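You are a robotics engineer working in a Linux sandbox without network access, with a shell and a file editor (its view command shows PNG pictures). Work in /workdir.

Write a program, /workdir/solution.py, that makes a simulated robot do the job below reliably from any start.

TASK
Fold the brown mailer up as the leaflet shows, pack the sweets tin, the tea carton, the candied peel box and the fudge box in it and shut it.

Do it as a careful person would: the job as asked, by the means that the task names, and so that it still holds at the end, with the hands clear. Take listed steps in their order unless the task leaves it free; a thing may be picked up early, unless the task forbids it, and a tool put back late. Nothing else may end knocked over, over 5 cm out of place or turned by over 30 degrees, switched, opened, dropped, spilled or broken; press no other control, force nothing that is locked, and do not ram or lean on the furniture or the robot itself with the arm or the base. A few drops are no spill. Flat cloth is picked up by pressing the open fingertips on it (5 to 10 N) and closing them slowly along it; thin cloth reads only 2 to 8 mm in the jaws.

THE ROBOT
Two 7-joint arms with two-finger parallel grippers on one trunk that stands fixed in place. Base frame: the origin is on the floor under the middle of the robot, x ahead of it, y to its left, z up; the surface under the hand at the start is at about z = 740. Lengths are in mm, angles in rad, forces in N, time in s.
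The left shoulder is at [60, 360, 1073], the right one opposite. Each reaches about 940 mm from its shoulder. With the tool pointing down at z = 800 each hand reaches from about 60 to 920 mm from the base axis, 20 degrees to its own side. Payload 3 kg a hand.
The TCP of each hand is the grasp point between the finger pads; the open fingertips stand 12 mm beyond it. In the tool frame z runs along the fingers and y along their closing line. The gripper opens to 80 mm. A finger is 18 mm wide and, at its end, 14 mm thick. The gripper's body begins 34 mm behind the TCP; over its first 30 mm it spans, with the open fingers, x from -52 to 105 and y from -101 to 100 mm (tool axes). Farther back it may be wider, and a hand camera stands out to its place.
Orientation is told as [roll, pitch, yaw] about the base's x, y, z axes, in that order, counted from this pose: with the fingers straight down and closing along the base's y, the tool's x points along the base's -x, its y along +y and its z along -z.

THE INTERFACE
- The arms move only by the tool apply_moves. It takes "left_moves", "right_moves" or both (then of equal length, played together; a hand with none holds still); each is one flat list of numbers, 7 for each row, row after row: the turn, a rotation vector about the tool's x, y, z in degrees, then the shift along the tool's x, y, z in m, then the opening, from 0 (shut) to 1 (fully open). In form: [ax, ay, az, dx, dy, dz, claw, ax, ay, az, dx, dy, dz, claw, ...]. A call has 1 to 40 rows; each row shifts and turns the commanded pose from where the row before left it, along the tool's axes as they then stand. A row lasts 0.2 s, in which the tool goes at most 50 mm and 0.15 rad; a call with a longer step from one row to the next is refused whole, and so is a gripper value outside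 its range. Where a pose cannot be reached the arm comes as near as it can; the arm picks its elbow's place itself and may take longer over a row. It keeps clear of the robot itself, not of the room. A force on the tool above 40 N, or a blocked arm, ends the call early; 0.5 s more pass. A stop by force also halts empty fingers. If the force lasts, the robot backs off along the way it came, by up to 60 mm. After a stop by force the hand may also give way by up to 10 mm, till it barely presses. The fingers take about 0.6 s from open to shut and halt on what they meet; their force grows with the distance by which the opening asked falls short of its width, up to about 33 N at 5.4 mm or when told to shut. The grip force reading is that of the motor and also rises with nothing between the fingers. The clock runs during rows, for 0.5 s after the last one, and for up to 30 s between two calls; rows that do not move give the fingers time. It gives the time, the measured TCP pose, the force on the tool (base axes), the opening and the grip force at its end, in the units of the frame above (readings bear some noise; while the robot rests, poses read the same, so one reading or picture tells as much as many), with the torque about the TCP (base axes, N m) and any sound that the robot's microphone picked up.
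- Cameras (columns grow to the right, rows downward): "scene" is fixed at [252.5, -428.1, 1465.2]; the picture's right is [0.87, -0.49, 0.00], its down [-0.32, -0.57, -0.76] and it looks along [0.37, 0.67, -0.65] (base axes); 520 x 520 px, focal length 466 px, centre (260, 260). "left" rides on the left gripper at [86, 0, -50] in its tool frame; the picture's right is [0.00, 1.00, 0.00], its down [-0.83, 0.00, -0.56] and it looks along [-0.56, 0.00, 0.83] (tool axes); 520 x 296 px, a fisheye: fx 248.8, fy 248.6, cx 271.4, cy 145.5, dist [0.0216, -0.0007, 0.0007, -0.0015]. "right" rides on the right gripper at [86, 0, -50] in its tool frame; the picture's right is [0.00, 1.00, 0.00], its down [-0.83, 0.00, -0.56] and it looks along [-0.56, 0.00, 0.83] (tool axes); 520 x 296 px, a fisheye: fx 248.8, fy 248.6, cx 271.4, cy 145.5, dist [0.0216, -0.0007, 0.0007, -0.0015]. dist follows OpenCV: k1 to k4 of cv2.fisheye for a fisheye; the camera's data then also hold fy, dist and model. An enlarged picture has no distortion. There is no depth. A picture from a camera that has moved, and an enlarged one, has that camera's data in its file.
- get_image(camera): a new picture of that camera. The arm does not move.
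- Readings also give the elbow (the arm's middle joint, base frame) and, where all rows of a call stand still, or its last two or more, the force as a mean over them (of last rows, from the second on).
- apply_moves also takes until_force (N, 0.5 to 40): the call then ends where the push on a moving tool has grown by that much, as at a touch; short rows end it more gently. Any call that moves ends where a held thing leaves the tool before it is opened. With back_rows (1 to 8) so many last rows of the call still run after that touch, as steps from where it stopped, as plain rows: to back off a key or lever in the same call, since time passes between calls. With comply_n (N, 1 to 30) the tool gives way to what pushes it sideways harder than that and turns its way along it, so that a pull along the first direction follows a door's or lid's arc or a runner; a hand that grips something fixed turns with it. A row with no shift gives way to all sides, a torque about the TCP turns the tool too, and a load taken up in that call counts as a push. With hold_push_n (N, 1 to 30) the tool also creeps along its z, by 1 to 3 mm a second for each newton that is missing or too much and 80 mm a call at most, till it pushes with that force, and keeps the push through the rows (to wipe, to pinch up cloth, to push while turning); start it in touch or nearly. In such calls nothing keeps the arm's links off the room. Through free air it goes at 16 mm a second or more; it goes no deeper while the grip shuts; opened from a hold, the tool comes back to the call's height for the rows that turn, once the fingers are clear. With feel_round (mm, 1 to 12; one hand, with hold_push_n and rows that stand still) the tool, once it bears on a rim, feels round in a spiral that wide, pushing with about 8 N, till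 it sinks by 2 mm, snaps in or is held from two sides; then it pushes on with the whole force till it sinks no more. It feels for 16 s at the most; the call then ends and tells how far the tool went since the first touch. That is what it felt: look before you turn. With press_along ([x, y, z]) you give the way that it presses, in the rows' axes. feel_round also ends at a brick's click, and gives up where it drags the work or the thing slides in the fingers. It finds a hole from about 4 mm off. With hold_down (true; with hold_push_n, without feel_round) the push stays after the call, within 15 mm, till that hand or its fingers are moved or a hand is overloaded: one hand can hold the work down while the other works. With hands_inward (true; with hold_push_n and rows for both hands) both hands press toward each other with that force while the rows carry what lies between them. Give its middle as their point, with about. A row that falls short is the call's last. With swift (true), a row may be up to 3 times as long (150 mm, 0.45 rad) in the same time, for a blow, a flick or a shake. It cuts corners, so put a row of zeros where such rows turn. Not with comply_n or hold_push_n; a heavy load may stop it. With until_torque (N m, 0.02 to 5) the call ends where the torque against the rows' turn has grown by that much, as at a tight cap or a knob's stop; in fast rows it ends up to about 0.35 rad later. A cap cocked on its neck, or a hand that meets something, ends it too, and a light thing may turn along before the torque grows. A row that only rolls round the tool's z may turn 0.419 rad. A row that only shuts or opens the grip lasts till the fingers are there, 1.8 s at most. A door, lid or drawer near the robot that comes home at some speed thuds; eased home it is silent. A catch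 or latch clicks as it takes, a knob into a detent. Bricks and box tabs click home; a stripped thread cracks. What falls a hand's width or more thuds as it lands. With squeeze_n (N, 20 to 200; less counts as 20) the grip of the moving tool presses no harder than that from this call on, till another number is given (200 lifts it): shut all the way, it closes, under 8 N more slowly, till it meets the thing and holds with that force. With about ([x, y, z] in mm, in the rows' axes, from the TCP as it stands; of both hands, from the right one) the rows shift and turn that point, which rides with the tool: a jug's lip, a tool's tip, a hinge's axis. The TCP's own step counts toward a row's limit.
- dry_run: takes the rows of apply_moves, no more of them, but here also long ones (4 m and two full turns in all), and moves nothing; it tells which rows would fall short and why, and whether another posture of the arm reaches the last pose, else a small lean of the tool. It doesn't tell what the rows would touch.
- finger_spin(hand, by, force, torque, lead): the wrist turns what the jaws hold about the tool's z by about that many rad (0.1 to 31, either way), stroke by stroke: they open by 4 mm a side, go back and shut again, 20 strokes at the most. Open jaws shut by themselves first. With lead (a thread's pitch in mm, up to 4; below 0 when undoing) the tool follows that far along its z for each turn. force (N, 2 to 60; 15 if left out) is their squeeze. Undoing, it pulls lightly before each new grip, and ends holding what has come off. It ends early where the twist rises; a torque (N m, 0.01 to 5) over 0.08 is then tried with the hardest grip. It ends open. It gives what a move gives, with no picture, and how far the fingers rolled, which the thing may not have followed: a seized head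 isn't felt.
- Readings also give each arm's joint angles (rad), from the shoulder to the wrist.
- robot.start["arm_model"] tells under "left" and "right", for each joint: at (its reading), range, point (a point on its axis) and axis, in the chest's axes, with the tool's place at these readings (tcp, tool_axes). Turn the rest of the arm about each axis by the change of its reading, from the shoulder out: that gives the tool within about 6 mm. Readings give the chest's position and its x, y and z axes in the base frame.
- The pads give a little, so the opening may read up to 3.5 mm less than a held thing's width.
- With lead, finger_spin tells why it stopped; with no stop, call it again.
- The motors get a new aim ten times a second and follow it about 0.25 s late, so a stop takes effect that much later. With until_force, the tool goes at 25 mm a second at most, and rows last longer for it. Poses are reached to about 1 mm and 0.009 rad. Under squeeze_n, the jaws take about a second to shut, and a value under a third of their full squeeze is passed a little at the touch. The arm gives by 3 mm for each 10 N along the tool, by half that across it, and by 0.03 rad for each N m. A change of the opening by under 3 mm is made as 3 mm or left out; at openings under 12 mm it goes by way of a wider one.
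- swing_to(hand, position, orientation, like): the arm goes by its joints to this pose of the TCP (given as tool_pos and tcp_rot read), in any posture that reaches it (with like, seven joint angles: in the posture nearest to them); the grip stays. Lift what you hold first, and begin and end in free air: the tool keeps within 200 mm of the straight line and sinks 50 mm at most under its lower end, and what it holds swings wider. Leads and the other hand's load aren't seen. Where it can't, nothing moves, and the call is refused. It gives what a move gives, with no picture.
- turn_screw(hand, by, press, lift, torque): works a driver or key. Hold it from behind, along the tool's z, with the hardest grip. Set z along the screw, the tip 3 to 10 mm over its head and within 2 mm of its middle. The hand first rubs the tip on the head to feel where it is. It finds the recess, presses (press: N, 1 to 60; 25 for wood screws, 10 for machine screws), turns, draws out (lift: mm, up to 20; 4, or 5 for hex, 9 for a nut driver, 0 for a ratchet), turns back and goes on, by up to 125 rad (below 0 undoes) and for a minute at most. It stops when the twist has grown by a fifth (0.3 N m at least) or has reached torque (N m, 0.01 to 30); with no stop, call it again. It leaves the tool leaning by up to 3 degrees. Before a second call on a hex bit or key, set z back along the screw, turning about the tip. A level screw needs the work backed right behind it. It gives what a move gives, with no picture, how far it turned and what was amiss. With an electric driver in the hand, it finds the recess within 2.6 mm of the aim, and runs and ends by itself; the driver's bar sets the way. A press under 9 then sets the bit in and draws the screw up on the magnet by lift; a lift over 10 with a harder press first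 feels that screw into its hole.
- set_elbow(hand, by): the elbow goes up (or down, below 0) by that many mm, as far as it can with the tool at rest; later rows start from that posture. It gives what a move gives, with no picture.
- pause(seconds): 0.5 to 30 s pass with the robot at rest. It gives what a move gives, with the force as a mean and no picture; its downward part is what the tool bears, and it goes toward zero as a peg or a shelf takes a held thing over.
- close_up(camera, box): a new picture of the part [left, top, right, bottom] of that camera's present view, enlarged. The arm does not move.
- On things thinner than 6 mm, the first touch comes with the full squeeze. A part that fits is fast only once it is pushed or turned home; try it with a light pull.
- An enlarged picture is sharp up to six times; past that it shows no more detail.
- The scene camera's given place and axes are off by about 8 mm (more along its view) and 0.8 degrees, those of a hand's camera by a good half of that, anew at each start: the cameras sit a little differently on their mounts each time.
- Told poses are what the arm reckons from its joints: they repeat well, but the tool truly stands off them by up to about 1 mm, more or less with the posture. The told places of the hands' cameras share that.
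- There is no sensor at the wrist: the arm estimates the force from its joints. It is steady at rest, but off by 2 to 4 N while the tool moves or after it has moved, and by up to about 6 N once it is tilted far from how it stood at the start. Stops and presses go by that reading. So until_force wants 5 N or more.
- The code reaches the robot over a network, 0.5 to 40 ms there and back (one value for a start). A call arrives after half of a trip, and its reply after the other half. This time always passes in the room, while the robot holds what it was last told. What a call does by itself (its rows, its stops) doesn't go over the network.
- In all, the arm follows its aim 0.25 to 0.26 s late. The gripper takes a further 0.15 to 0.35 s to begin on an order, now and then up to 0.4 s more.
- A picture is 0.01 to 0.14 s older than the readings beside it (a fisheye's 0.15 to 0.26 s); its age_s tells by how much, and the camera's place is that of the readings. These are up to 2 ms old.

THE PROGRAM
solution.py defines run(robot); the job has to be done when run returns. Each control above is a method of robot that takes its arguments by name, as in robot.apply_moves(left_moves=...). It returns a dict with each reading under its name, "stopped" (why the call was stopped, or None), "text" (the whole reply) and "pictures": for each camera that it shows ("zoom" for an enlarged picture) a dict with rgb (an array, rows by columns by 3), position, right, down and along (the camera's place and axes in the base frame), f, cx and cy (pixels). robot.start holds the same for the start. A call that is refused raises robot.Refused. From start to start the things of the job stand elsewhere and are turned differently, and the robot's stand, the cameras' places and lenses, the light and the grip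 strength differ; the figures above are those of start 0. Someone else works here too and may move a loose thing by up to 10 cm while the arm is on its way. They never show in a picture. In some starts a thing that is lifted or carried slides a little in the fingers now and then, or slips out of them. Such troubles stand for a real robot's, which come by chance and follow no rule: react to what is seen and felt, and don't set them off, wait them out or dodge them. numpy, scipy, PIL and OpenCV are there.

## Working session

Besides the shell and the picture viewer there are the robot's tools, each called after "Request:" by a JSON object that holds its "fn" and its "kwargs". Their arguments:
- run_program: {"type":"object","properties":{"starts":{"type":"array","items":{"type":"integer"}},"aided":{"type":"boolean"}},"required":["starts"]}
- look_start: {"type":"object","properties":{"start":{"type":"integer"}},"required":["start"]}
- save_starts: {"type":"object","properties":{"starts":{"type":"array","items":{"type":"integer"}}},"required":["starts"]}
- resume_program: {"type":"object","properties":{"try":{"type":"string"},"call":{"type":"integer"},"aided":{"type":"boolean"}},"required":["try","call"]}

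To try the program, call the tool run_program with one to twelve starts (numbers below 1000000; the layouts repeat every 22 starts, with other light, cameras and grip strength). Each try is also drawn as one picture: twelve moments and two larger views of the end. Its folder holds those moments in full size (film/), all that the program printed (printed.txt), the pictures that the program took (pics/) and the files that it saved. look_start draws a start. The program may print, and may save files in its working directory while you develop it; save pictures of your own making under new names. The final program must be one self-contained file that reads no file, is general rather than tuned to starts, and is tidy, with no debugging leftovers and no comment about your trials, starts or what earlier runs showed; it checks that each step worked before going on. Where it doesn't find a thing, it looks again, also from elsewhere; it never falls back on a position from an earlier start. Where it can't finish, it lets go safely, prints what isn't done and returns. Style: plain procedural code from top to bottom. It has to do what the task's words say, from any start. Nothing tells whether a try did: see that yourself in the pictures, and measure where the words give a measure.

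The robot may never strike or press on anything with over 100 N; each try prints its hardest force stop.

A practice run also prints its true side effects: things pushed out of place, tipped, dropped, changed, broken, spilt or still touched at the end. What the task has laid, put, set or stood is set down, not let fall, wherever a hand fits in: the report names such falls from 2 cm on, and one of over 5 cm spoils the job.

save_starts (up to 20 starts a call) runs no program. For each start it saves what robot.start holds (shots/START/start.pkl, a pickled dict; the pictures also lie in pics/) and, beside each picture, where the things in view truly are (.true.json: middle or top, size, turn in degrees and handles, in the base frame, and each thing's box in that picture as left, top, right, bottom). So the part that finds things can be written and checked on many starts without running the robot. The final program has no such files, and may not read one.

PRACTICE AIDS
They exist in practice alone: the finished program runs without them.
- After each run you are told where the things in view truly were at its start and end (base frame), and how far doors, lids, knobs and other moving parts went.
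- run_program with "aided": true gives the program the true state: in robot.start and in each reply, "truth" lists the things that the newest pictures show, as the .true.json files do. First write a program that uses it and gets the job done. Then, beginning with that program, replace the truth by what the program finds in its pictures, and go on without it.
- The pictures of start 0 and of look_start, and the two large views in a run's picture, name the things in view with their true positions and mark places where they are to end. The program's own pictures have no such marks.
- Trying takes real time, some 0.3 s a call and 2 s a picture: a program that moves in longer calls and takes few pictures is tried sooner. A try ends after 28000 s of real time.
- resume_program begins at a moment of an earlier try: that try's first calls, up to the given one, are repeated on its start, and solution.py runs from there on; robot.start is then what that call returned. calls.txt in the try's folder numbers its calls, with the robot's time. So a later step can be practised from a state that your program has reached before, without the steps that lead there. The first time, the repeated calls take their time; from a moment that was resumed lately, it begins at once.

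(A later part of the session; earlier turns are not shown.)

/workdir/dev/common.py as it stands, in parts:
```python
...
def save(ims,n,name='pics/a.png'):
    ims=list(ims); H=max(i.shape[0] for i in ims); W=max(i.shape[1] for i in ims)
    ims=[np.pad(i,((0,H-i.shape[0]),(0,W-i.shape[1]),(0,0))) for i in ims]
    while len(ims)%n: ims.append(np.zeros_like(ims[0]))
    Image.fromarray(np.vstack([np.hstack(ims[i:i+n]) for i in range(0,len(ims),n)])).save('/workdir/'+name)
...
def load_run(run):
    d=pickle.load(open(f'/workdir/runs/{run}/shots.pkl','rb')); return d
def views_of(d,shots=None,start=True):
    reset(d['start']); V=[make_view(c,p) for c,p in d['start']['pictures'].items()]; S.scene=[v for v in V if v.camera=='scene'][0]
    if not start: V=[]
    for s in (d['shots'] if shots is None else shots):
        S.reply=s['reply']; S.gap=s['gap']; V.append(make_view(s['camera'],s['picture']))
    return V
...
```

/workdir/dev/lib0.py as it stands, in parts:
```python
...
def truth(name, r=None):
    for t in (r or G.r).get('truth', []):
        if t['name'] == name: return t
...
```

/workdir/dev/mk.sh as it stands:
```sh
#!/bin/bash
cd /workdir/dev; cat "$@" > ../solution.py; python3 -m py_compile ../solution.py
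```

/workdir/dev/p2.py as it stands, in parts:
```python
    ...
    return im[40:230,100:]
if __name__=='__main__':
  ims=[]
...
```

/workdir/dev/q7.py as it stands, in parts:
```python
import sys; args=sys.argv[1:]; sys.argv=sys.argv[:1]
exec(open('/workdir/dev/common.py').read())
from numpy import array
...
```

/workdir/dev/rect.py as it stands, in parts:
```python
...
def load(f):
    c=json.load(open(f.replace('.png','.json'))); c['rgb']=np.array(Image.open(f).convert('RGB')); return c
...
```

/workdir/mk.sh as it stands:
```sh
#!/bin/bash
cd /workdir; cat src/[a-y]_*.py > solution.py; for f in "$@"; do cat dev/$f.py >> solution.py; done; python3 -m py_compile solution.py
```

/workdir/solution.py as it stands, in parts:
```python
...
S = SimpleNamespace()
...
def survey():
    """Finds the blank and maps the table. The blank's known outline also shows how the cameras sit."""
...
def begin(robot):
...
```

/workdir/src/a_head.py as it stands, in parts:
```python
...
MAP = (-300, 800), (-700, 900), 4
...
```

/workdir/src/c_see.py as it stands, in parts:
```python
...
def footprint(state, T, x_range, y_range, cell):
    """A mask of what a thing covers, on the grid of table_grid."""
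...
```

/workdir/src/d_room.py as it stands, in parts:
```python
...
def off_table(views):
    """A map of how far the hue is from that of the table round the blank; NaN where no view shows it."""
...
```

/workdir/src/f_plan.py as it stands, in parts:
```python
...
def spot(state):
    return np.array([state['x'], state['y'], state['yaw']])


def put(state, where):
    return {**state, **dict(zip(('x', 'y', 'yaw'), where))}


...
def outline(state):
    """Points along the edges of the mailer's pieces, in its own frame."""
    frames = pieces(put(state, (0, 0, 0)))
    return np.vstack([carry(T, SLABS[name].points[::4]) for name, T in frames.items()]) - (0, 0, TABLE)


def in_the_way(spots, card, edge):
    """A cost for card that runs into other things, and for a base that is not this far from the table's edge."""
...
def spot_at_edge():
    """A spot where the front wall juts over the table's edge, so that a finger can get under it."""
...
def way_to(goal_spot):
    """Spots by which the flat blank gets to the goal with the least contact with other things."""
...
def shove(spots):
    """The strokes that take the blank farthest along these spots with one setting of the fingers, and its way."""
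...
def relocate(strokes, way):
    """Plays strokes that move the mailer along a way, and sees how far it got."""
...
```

```bash
cd /workdir && cat > dev/pp.py <<'E'
import sys,glob
from PIL import Image, ImageDraw
run=sys.argv[1]; names=sys.argv[2:]
W=Image.new('RGB',(1560,300*((len(names)+2)//3)))
for i,n in enumerate(names):
    im=Image.open(glob.glob(f'/workdir/runs/{run}/pics/{n}*.png')[0]).convert('RGB'); im.thumbnail((520,300)); ImageDraw.Draw(im).text((4,4),n,fill=(255,0,0)); W.paste(im,((i%3)*520,(i//3)*300))
W.save('/workdir/pics/a.png')
E
python3 dev/pp.py 113_start21 005 011 021 037 047 063 069 089 038
```

```text
(no output)
```

View /workdir/pics/a.png

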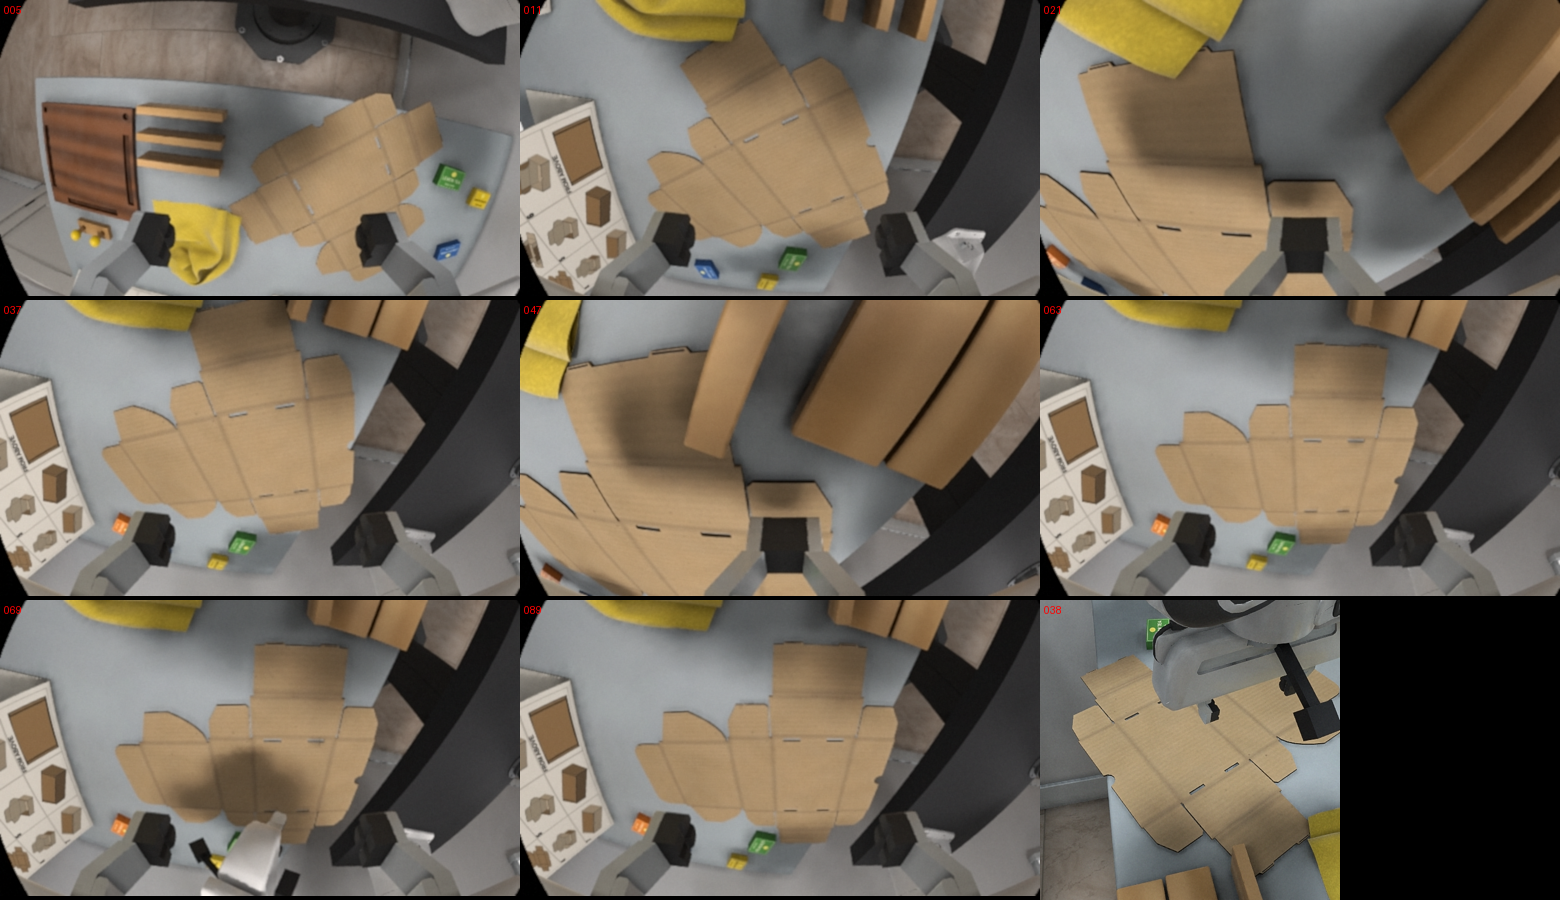

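```bash
cd /workdir && cp solution.py dev/sol_113.py && cat > dev/s_sur.py <<'E'

def main(robot):
    begin(robot)
    survey()
    S.robot.states[S.robot.n] = pickle.dumps((0, {k: v for k, v in vars(S).items() if k not in ('robot', 'reply', 'source')}))
E
./mk.sh tail0 s_sur
```

```text
(no output)
```

Request:
{"fn": "run_program", "kwargs": {"starts": [21], "aided": true}}

```text
start 21: the program ran to its end; ended at 12 s after 11 calls; force stops 0; side effects: none; picture: runs/114_start21/film.png
truly, at the start (base frame, mm): brown mailer middle [469.0, 118.0, 741.0], turned -55.0 degrees; sweets tin middle [497.0, 505.0, 750.0], turned 80.0 degrees; brown mailer inside top [473.0, 120.0, 743.0], turned -55.0 degrees; tea carton middle [447.0, 372.0, 750.0], turned 81.0 degrees; candied peel box middle [736.0, 391.0, 749.0], turned 64.0 degrees; fudge box middle [651.0, 468.0, 750.0], turned -80.0 degrees; brown mailer front wall middle [396.0, 66.0, 741.0], turned to 0.0 degrees (shut 90.0, open 0.0); brown mailer right front ear middle [463.0, -28.0, 741.0], turned to -0.0 degrees (shut 90.0, open 0.0); brown mailer left front ear middle [330.0, 162.0, 741.0], turned to -0.0 degrees (shut 90.0, open 0.0); brown mailer right outer wall middle [541.0, 16.0, 741.0], turned to -0.0 degrees (shut 90.0, open 0.0); brown mailer left outer wall middle [397.0, 220.0, 741.0], turned to -0.0 degrees (shut 90.0, open 0.0); brown mailer right wall top middle [561.0, -13.0, 741.0], turned to 0.0 degrees (shut 90.0, open 0.0); brown mailer back wall middle [543.0, 170.0, 741.0], turned to -0.0 degrees (shut 90.0, open 0.0); brown mailer left wall top middle [377.0, 249.0, 741.0], turned to 0.0 degrees (shut 90.0, open 0.0); brown mailer right inner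 wall middle [581.0, -41.0, 741.0], turned to 0.0 degrees (shut 90.0, open 0.0); brown mailer right back ear middle [609.0, 74.0, 741.0], turned to 0.0 degrees (shut 90.0, open 0.0)
truly, at the end (base frame, mm): brown mailer middle [469.0, 118.0, 741.0], turned -55.0 degrees; sweets tin middle [497.0, 505.0, 750.0], turned 80.0 degrees; brown mailer inside top [473.0, 120.0, 743.0], turned -55.0 degrees; tea carton middle [447.0, 372.0, 750.0], turned 81.0 degrees; candied peel box middle [736.0, 391.0, 749.0], turned 64.0 degrees; fudge box middle [651.0, 468.0, 750.0], turned -80.0 degrees; brown mailer right front ear middle [463.0, -28.0, 741.0], turned to -0.0 degrees (shut 90.0, open 0.0); brown mailer right wall top middle [561.0, -13.0, 741.0], turned to 0.0 degrees (shut 90.0, open 0.0); brown mailer left back ear middle [475.0, 264.0, 741.0], turned to 0.0 degrees (shut 90.0, open 0.0); brown mailer right outer wall middle [541.0, 16.0, 741.0], turned to -0.0 degrees (shut 90.0, open 0.0); brown mailer right inner wall middle [581.0, -41.0, 741.0], turned to 0.0 degrees (shut 90.0, open 0.0); brown mailer left lid wing middle [556.0, 308.0, 741.0], turned to 0.0 degrees (shut 90.0, open 0.0); holder side middle [467.0, -185.0, 766.0], turned -90.0 degrees; brown mailer left inner wall middle [358.0, 277.0, 741.0], turned to 0.0 degrees (shut 90.0, open 0.0); brown mailer left wall top middle [377.0, 249.0, 741.0], turned to 0.0 degrees (shut 90.0, open 0.0); holder side middle [421.0, -185.0, 766.0], turned -90.0 degrees
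truly, parts that move: brown mailer front wall turns from 90 (shut) to 0 (open) degrees: 0 at the start, 0 to 0 on the way, 0 at the end; brown mailer right front ear turns from 90 (shut) to 0 (open) degrees: -0 at the start, -0 to -0 on the way, -0 at the end; brown mailer left front ear turns from 90 (shut) to 0 (open) degrees: -0 at the start, -0 to -0 on the way, -0 at the end; brown mailer right outer wall turns from 90 (shut) to 0 (open) degrees: -0 at the start, -0 to -0 on the way, -0 at the end; brown mailer left outer wall turns from 90 (shut) to 0 (open) degrees: -0 at the start, -0 to -0 on the way, -0 at the end; brown mailer right wall top turns from 90 (shut) to 0 (open) degrees: 0 at the start, 0 to 0 on the way, 0 at the end; brown mailer back wall turns from 90 (shut) to 0 (open) degrees: -0 at the start, -0 to -0 on the way, -0 at the end; brown mailer left wall top turns from 90 (shut) to 0 (open) degrees: 0 at the start, 0 to 0 on the way, 0 at the end
[11] survey (469.6,118.3,-54.9)   | off 0.1,0.6,0.1 {'swe': (498, 507, 81), 'tea': (448, 372, 81), 'can': (737, 392, 63), 'fud': (652, 468, 104)}
real 23 cpu 4 clock 11.7
```

```bash
cd /workdir && cat > dev/n2.py <<'E'
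exec(open('/workdir/dev/common.py').read())
def load_state(run,k=None):
    d=load_run(run); k=k or min(d['states']); num,state=pickle.loads(d['states'][k]); vars(S).update(state); S.reply=[s for s in d['shots'] if s['n']<=k][-1]['reply']; return d
def mapim(way=None):
    im=np.full(S.free.shape+(3,),255,np.uint8)
    im[S.free==0]=(200,200,200)
    for n,c in (('wall',(90,90,90)),('tall',(200,0,0)),('low',(0,150,0)),('goods',(0,0,255))): im[S.layers[n][1]==0]=c
    im=cv2.resize(im,None,fx=3,fy=3,interpolation=cv2.INTER_NEAREST)
    for i,w in enumerate([] if way is None else way):
        m=footprint(put(S.mailer,w),S.table,MAP[0],MAP[1],4/3)
        cs_,_=cv2.findContours(m,cv2.RETR_EXTERNAL,cv2.CHAIN_APPROX_NONE); cv2.drawContours(im,cs_,-1,(255-int(255*i/len(way)),120,int(255*i/len(way))),1)
    return im[150:700,150:1150]
if __name__=='__main__':
    d=load_state(sys.argv[1])
    t=spot_at_edge(); print(t); w=way_to(t[0]); print(w); print(in_the_way(w,outline(S.mailer)[::2],-25))
    st,way=shove(w); print(way[-1])
    V=views_of(d,d['shots'][:5]); 
    d=load_state(sys.argv[1])
    tint=off_table(V)
    save([mapim(np.vstack([spot(S.mailer),w[1::2]])), cv2.resize(np.dstack([np.clip(np.nan_to_num(tint,nan=1)*1000,0,255).astype('u1')]*3),None,fx=3,fy=3,interpolation=cv2.INTER_NEAREST)[150:700,150:1150]],1)
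E
python3 dev/n2.py 114_start21
```

```text
(array([396.23, 143.46, -77.5 ]), np.float64(2.7455437061675596))
[[456.76 122.22 -58.65]
 [444.18 126.26 -62.42]
 [431.83 130.42 -66.19]
 [419.72 134.68 -69.96]
 [407.85 139.04 -73.73]
 [396.23 143.46 -77.5 ]]
[0. 0. 0. 0. 0. 0.]
[396.23 143.46 -77.5 ]
```

View /workdir/pics/a.png

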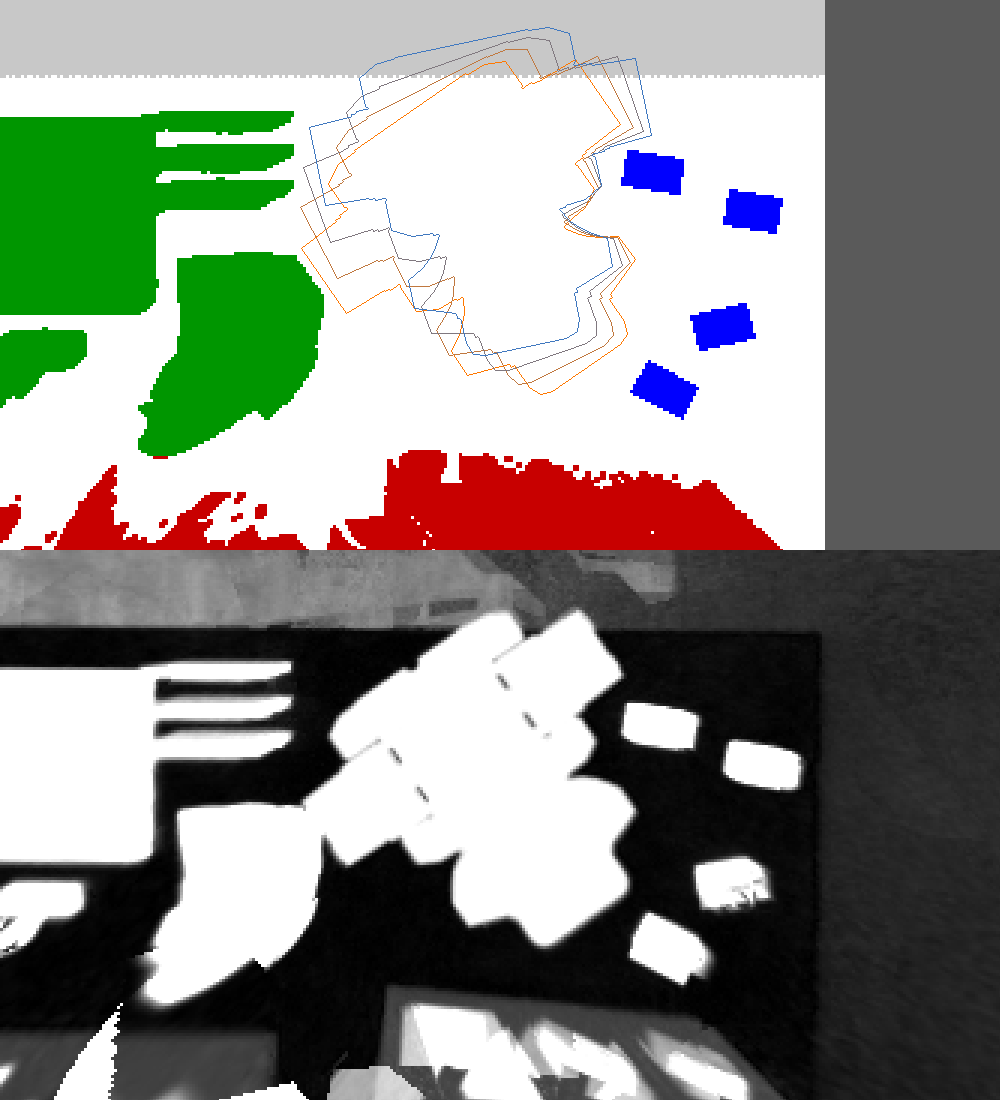

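```bash
cd /workdir && cat > dev/s_sh.py <<'E'

def main(robot):
    begin(robot)
    survey()
    strokes, way = shove(way_to(spot_at_edge()[0])); print(way[-1])
    _p = perform
    def perf(stroke):
        _p(stroke); st(stroke.step); print('   ', [(t['centre'], t['yaw']) for k, t in S.robot.truth.items() if k in ('brown mailer', 'holder side')])
    globals()['perform'] = perf
    relocate(strokes, way)
E
./mk.sh tail0 res s_sh
```

```text
(no output)
```

Request:
{"fn": "run_program", "kwargs": {"starts": [21], "aided": true}}

```text
start 21: the program ran to its end; ended at 45 s after 50 calls; force stops 0; side effects: nh side0 tipped; nh side1 tipped; nh side0 was pushed out of place; nh side1 was pushed out of place; picture: runs/115_start21/film.png
truly, at the start (base frame, mm): brown mailer middle [469.0, 118.0, 741.0], turned -55.0 degrees; sweets tin middle [497.0, 505.0, 750.0], turned 80.0 degrees; brown mailer inside top [473.0, 120.0, 743.0], turned -55.0 degrees; tea carton middle [447.0, 372.0, 750.0], turned 81.0 degrees; candied peel box middle [736.0, 391.0, 749.0], turned 64.0 degrees; fudge box middle [651.0, 468.0, 750.0], turned -80.0 degrees; brown mailer front wall middle [396.0, 66.0, 741.0], turned to 0.0 degrees (shut 90.0, open 0.0); brown mailer right front ear middle [463.0, -28.0, 741.0], turned to -0.0 degrees (shut 90.0, open 0.0); brown mailer left front ear middle [330.0, 162.0, 741.0], turned to -0.0 degrees (shut 90.0, open 0.0); brown mailer right outer wall middle [541.0, 16.0, 741.0], turned to -0.0 degrees (shut 90.0, open 0.0); brown mailer left outer wall middle [397.0, 220.0, 741.0], turned to -0.0 degrees (shut 90.0, open 0.0); brown mailer right wall top middle [561.0, -13.0, 741.0], turned to 0.0 degrees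 (shut 90.0, open 0.0); brown mailer back wall middle [543.0, 170.0, 741.0], turned to -0.0 degrees (shut 90.0, open 0.0); brown mailer left wall top middle [377.0, 249.0, 741.0], turned to 0.0 degrees (shut 90.0, open 0.0); brown mailer right inner wall middle [581.0, -41.0, 741.0], turned to 0.0 degrees (shut 90.0, open 0.0); brown mailer right back ear middle [609.0, 74.0, 741.0], turned to 0.0 degrees (shut 90.0, open 0.0)
truly, at the end (base frame, mm): brown mailer middle [439.0, 97.0, 742.0], turned -65.0 degrees; sweets tin middle [497.0, 505.0, 750.0], turned 80.0 degrees; brown mailer inside top [442.0, 99.0, 743.0], turned -65.0 degrees; tea carton middle [447.0, 372.0, 750.0], turned 81.0 degrees; candied peel box middle [736.0, 391.0, 749.0], turned 64.0 degrees; fudge box middle [651.0, 468.0, 750.0], turned -80.0 degrees; brown mailer right wall top middle [507.0, -48.0, 742.0], turned to 0.0 degrees (shut 90.0, open 0.0); brown mailer right inner wall middle [521.0, -79.0, 742.0], turned to 0.0 degrees (shut 90.0, open 0.0); brown mailer right outer wall middle [492.0, -16.0, 742.0], turned to 0.0 degrees (shut 90.0, open 0.0); holder side middle [467.0, -185.0, 766.0], turned -90.0 degrees; brown mailer right front ear middle [407.0, -46.0, 742.0], turned to 0.1 degrees (shut 90.0, open 0.0); brown mailer left inner wall middle [356.0, 273.0, 742.0], turned to -0.0 degrees (shut 90.0, open 0.0); brown mailer left wall top middle [371.0, 242.0, 742.0], turned to 0.0 degrees (shut 90.0, open 0.0); holder side middle [406.0, -175.0, 747.0], turned -90.0 degrees; brown mailer right back ear middle [569.0, 30.0, 742.0], turned to 0.0 degrees (shut 90.0, open 0.0); brown mailer left back ear middle [470.0, 240.0, 742.0], turned to 0.0 degrees (shut 90.0, open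 0.0)
truly, parts that move: brown mailer front wall turns from 90 (shut) to 0 (open) degrees: 0 at the start, -0.1 to 0 on the way, -0.1 at the end; brown mailer right front ear turns from 90 (shut) to 0 (open) degrees: -0 at the start, -0 to 0.1 on the way, 0.1 at the end; brown mailer left front ear turns from 90 (shut) to 0 (open) degrees: -0 at the start, -0 to -0 on the way, -0 at the end; brown mailer right outer wall turns from 90 (shut) to 0 (open) degrees: -0 at the start, -0 to -0 on the way, 0 at the end; brown mailer left outer wall turns from 90 (shut) to 0 (open) degrees: -0 at the start, -0 to -0 on the way, -0 at the end; brown mailer right wall top turns from 90 (shut) to 0 (open) degrees: 0 at the start, 0 to 0 on the way, 0 at the end; brown mailer back wall turns from 90 (shut) to 0 (open) degrees: -0 at the start, -0 to -0 on the way, 0 at the end; brown mailer left wall top turns from 90 (shut) to 0 (open) degrees: 0 at the start, 0 to 0 on the way, 0 at the end
[11] survey (469.5,118.3,-54.9)   | off 0.0,0.6,0.1 {'swe': (498, 507, 81), 'tea': (448, 372, 81), 'can': (737, 392, 63), 'fud': (652, 468, 104)}
[396.2 143.5 -77.5]
[15 22] l[-97 262 3] F[-2 -1 -1] o0.0 | r[164 -85 5] F[0 0 3] o0.0 | M(-0.0,-0.6,-0.1) 
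    [([469.0, 118.0, 741.0], -55.0), ([421.0, -185.0, 766.0], -90.0)]
[0.7 26] l[-97 262 2] F[-3 -3 6] o0.0 | r[163 -85 3] F[ 0 0 11] o0.0 | M(-0.0,-0.6,-0.1) 
    [([469.0, 118.0, 741.0], -55.0), ([422.0, -184.0, 766.0], -90.0)]
[4 30] l[-87 253 3] F[-1 0 0] o0.0 | r[155 -76 5] F[ 2 -1 7] o0.0 | M(-0.0,-0.6,-0.1) 
    [([469.0, 118.0, 741.0], -55.0), ([423.0, -176.0, 778.0], -90.0)]
[12 34] l[-46 221 3] F[-3 0 1] o0.0 | r[ 50 -175 3] F[-1 1 1] o0.0 | M(-0.1,-37.2,-10.1) 
    [([439.0, 97.0, 742.0], -65.0), ([352.0, -185.0, 747.0], -90.0)]
[6 38] l[-49 227 13] F[-1 0 1] o0.0 | r[ 52 -180 12] F[ 0 1 -2] o0.0 | M(-0.1,-37.2,-10.1) 
    [([439.0, 97.0, 742.0], -65.0), ([352.0, -185.0, 747.0], -90.0)]
[30 42] l[-50 227 72] F[-1 -2 -1] o0.0 | r[ 53 -181 72] F[ 0 2 -1] o0.0 | M(-0.1,-37.2,-10.1) 
    [([439.0, 97.0, 742.0], -65.0), ([352.0, -185.0, 747.0], -90.0)]
[50] q0.75 [439.  97. -65.]   | off -0.0,-0.1,0.1
real 88 cpu 7 clock 44.4
```

```bash
cd /workdir && cat dev/fake.py; ls dev/*.pkl shots/0 2>/dev/null; python3 - <<'E'
import pickle
D=pickle.load(open('/workdir/runs/115_start21/shots.pkl','rb'))
for k,v in D['truth'].items():
    if 'mailer' not in k: print(k,{a:b for a,b in v.items() if a!='box'})
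E
nproc; free -g
```

```text
"""Offline stand-in: kinematics only; the pictures of the survey are real, later looks are believed."""
import sys; args=sys.argv[1:]; sys.argv=sys.argv[:1]; __name__='x'
exec(open('/workdir/dev/p2.py').read())
class Fake:
    class Refused(Exception): pass
    def __init__(s,start): s.start=start; s.r={k:v for k,v in start.items()}; s.n=0; s.t=0; s.worst={}; s.T={}
    def set(s,h,T,q):
        q,shape,e=follow(h,np.array([q]),T,4); s.T[h]=T
        s.r[h+'_joint angles']=q[0].tolist(); s.r[h+'_tool_pos']=(T[:3,3] if e[0]<0.005 else shape.tcp[0]).tolist(); s.r[h+'_tcp_rot']=Rotation.from_matrix(T[:3,:3]@DOWN).as_euler('xyz').tolist()
    def watch(s):
        if 'wall' not in S.layers: return
        keep=S.reply; S.reply=s.r; (a,ra),(b,rb)=arm_now('left'),arm_now('right'); S.reply=keep
        for k,v in (('arms',(np.linalg.norm(a[:,None]-b,axis=2)-ra[:,None]-rb).min()),('wall',(room_gap(a,['wall'])-ra).min()),('tall',min((room_gap(a,['tall'])-ra).min(),(room_gap(b,['tall'])-rb).min()))):
            s.worst[k]=min(s.worst.get(k,999),round(v))
    def out(s,**k): s.n+=1; s.r={**s.r,'stopped':None,'heard':'click click','clock':s.t,**k}; return s.r
    def apply_moves(s,until_force=None,**rows):
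        rows={k[:-6]:np.reshape(v,(-1,7)) for k,v in rows.items()}; T={h:S.aim[h].copy() for h in rows}; s.r=dict(s.r)
        for i in range(len(next(iter(rows.values())))):
            for h,R in rows.items():
                r=R[i]; assert np.linalg.norm(r[3:6])<=0.0501 and np.linalg.norm(r[:3])<=8.6,r
                T[h]=T[h]@frame(Rotation.from_rotvec(r[:3],degrees=True).as_matrix(),r[3:6]*1000); s.set(h,T[h],s.r[h+'_joint angles']); s.r[h+'_opening']=80*r[6]
                if r[6]==0 and getattr(s,'width',0): s.r[h+'_opening']=s.width
            s.t+=0.2; s.watch()
        s.t+=0.6; return s.out()
    def swing_to(s,hand,position,orientation,like):
        s.r=dict(s.r); q0=np.array(s.r[hand+'_joint angles'])
        for q in np.linspace(q0,like,12): s.r[hand+'_joint angles']=q.tolist(); s.watch()
        s.set(hand,frame(Rotation.from_euler('xyz',orientation).as_matrix()@DOWN,position),like); s.t+=2.5; return s.out()
    def pause(s,seconds): s.t+=seconds+0.5; return s.out()
    def get_image(s,camera): return dict(pictures={camera:s.start['pictures'][camera]})
    def close_up(s,camera,box): return dict(pictures={'zoom':s.start['pictures'][camera]})
_perform,_fold,_put_in,_relocate,_draw=perform,fold,put_in,relocate,draw_nearer
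def perform(stroke): _perform(stroke._replace(holds=None))
_locate,_find=locate,find_goods
def fold(k):
    S.robot.worst={}; t=time.time(); print(f' {k}:',end=''); _fold(k); w=S.robot.worst
    print(' '.join(f'{a}={v}' for a,v in w.items() if v<30),end=';',flush=True)
def relocate(st,way):
    v=_relocate(st,way); print(spot(S.mailer).round().astype(int).tolist(),end=''); return v
def put_in(name,hand,*a):
    S.robot.width=GOODS[name][0][1]-1.5; print(f' put {name[:3]} {hand[0]}',end='')
    try: _put_in(name,hand,*a)
    finally: S.robot.width=0
def draw_nearer(name,hand,*a): print(f' draw {name[:3]} {hand[0]}',spot(a[-1])[:2].round().astype(int).tolist(),end=''); _draw(name,hand,*a)
for i in map(int,args):
    locate,find_goods=_locate,_find
    run_=os.path.basename(sorted(glob.glob(f'/workdir/runs/07[2-9]_start{i}')+glob.glob(f'/workdir/runs/09[0-9]_start{i}')+glob.glob(f'/workdir/runs/085_start{i}'))[0]); d=load_run(run_)
    V=views_of(d,d['shots'][:5]); robot=Fake(d['start']); cast=S.cast; begin(robot); S.cast=cast
    S.mailer=search(V[:3],'mailer',flat(0,0,0),((100,1050),(-750,750),6))[0][0]
    S.mailer=fit(V[:3], S.mailer, dict(x=30, y=30, yaw=10), (30, 20, 12, 6, 3), CAMERAS)[0]
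    look_round(); S.mailer,q=fit(V,S.mailer,dict(x=10,y=10,yaw=3),(8,5,3,2,2),CAMERAS); S.table=find_table(V); map_room(V)
    def locate(views,guesses,creases=()): S.mailer=guesses[0]; return 0.7
    def find_goods(*a,**k): map_goods(); return True
    map_uncovered=lambda v: None; held_offset=lambda *a: 0
    print('START',i,end=''); t0=time.time()
    try:
        uncover(V)
        for k in range(len(STEPS)): fold(k)
    except Trouble as t: print('STOPPED',t)
    print(f' calls {robot.n} clock {robot.t:.0f} cpu {time.time()-t0:.0f}')
shots/0:
pics
start.pkl
sweets tin {'name': 'sweets tin', 'centre': [497.0, 505.0, 750.0], 'size': [70.0, 46.0, 20.0], 'yaw': 80.0, 'tilt': 0, 'foot_top_z': [740.0, 760.0]}
tea carton {'name': 'tea carton', 'centre': [447.0, 372.0, 750.0], 'size': [76.0, 46.0, 20.0], 'yaw': 81.0, 'tilt': 0, 'foot_top_z': [740.0, 760.0]}
candied peel box {'name': 'candied peel box', 'centre': [736.0, 391.0, 749.0], 'size': [76.0, 44.0, 19.0], 'yaw': 64.0, 'tilt': 0, 'foot_top_z': [740.0, 759.0]}
fudge box {'name': 'fudge box', 'centre': [651.0, 468.0, 750.0], 'size': [72.0, 44.0, 20.0], 'yaw': -80.0, 'tilt': 0, 'foot_top_z': [740.0, 760.0]}
holder side {'name': 'holder side', 'centre': [406.0, -175.0, 747.0], 'size': [150.0, 14.0, 52.0], 'yaw': -90.0, 'tilt': 90, 'foot_top_z': [740.0, 754.0]}
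napkin {'name': 'napkin', 'centre': [672.0, -158.0, 757.0], 'corners': [[576.0, -68.0, 744.0], [567.0, -258.0, 741.0], [740.0, -229.0, 749.0], [741.0, -115.0, 742.0]], 'top_z': 800.0, 'own_corners': [[685.0, -176.0, 740.0], [713.0, -253.0, 768.0], [567.0, -258.0, 741.0], [589.0, -81.0, 741.0]], 'lies_open': 0.32}
2
               total        used        free      shared  buff/cache   available
Mem:               3           0           3           0           0           3
Swap:              0           0           0
```

```bash
cd /workdir && ls runs/113_start46/pics | grep right.png | head -24 | tr '\n' ' '; python3 dev/pp.py 113_start46 $(ls runs/113_start46/pics | grep right.png | sed -n '3,20p' | cut -c1-3)
```

```text
000_right.png 006_right.png 012_right.png 022_right.png 038_right.png 044_right.png 054_right.png 060_right.png 090_right.png 096_right.png 116_right.png 122_right.png 143_right.png 149_right.png 174_right.png 180_right.png 203_right.png 210_right.png 243_right.png 249_right.png 277_right.png 283_right.png 310_right.png 316_right.png 
```

View /workdir/pics/a.png

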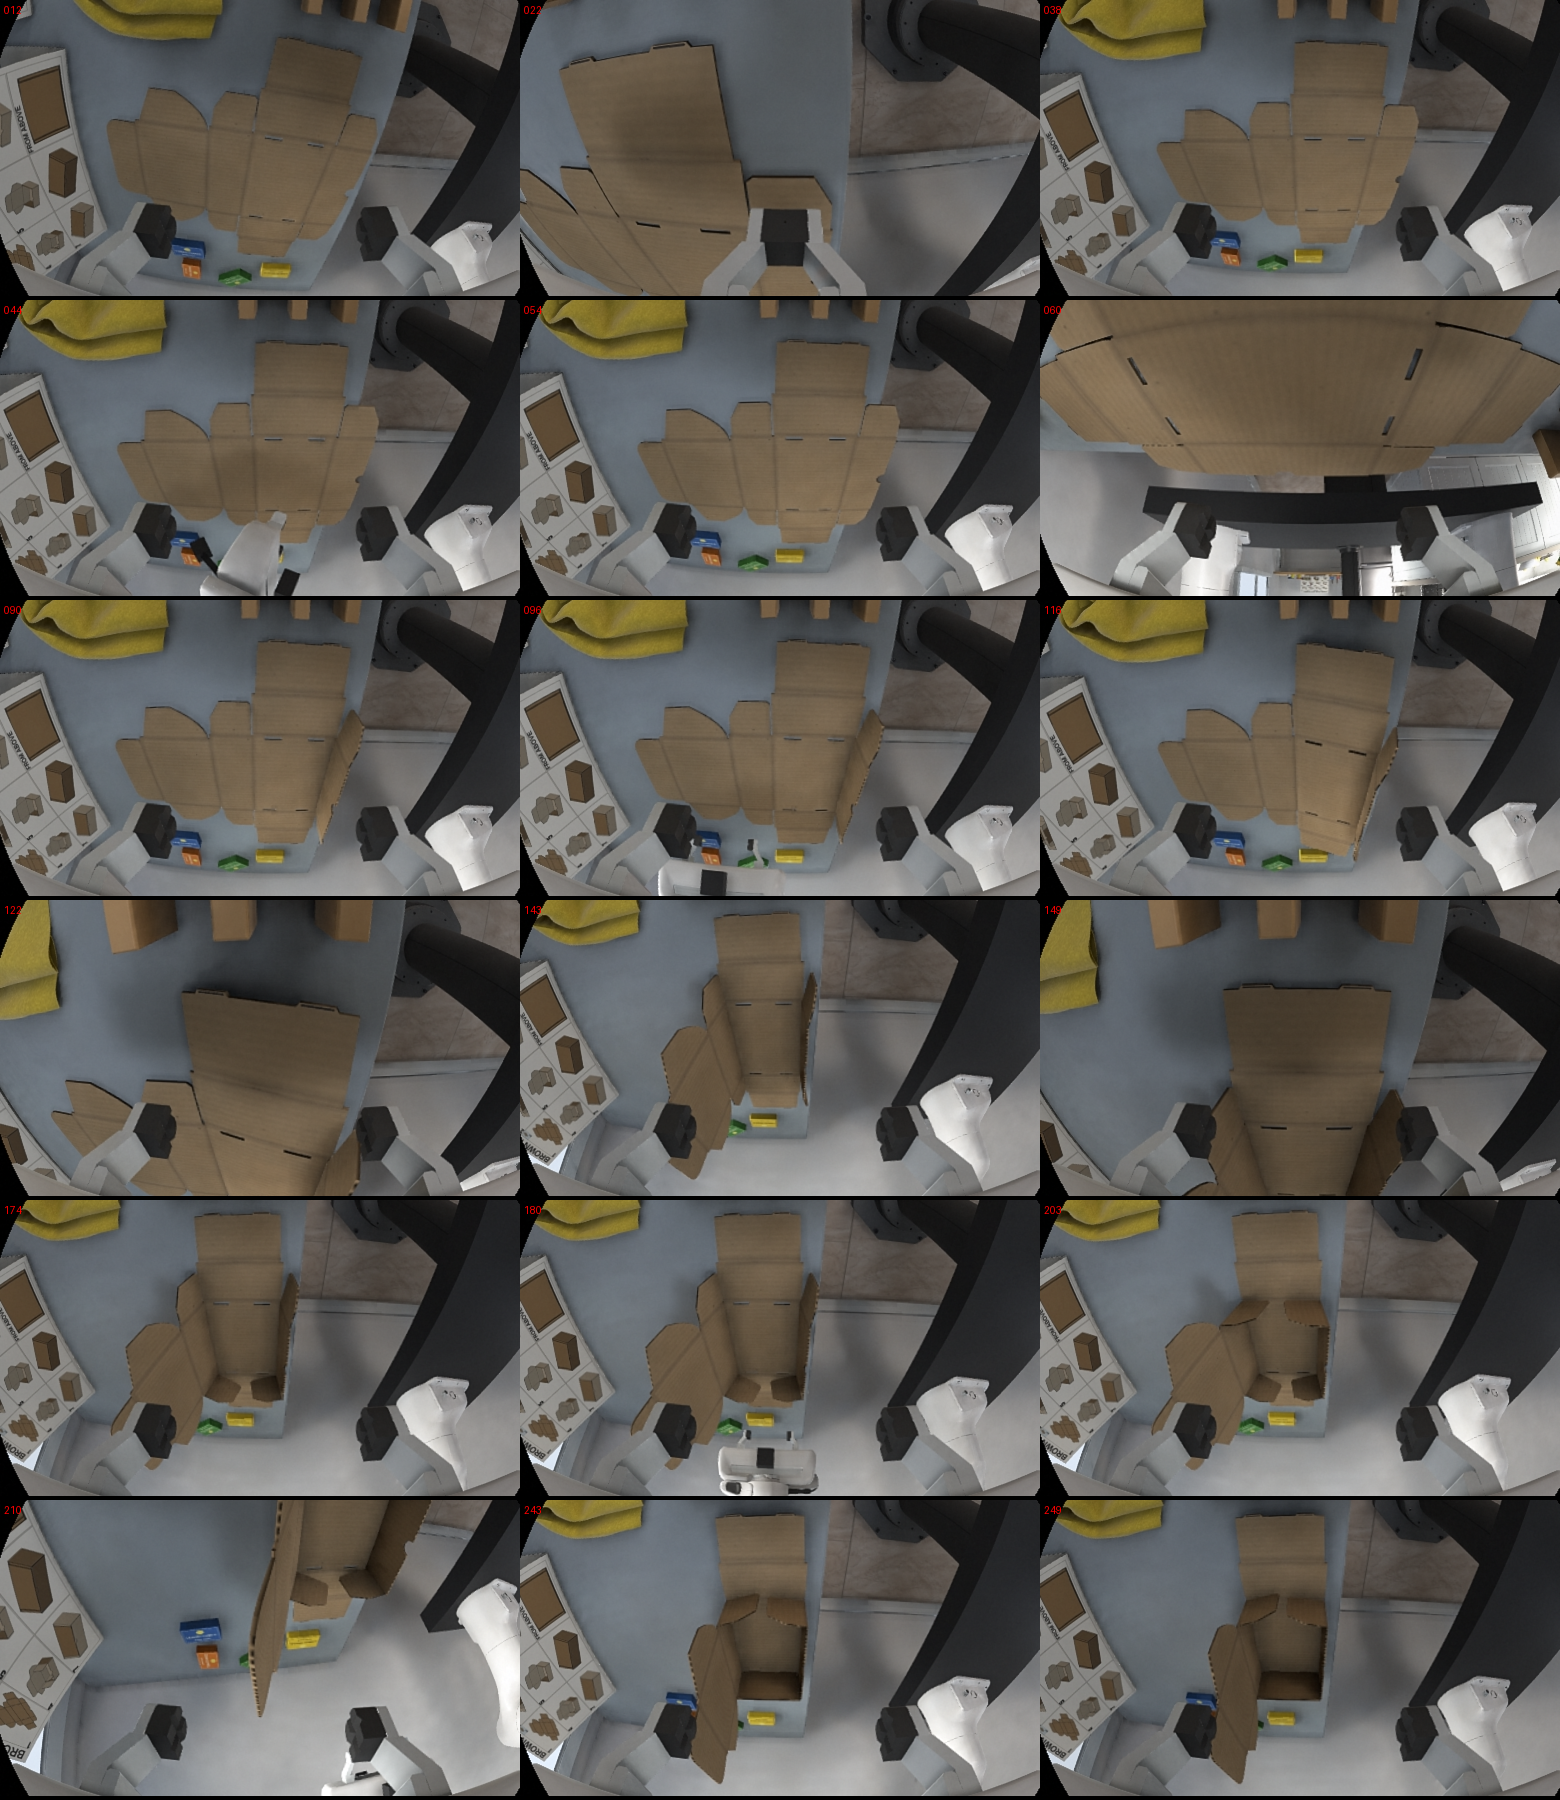

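```bash
cd /workdir && ls runs/113_start46/pics | grep png | sed -n '52,100p' | tr '\n' ' '; python3 dev/pp.py 113_start46 276 277 278 282 283 309 310 311 $(ls runs/113_start46/pics | grep right.png | sed -n '24,30p' | cut -c1-3)
```

```text
277_right.png 278_zoom.png 282_left.png 283_right.png 309_left.png 310_right.png 311_zoom.png 315_left.png 316_right.png 317_zoom.png 321_left.png 324_right.png 329_left.png 332_right.png 335_left.png 340_left.png 341_right.png 342_zoom.png 345_left.png 348_right.png 352_left.png 355_right.png 358_left.png 363_left.png 364_right.png 365_zoom.png 368_left.png 371_right.png 375_left.png 378_right.png 384_left.png 390_left.png 391_right.png 404_left.png 410_left.png 411_right.png 424_left.png 434_left.png 441_left.png 442_right.png 454_left.png 461_left.png 462_right.png 473_left.png 474_right.png 475_zoom.png 480_left.png 481_right.png 492_left.png 
```

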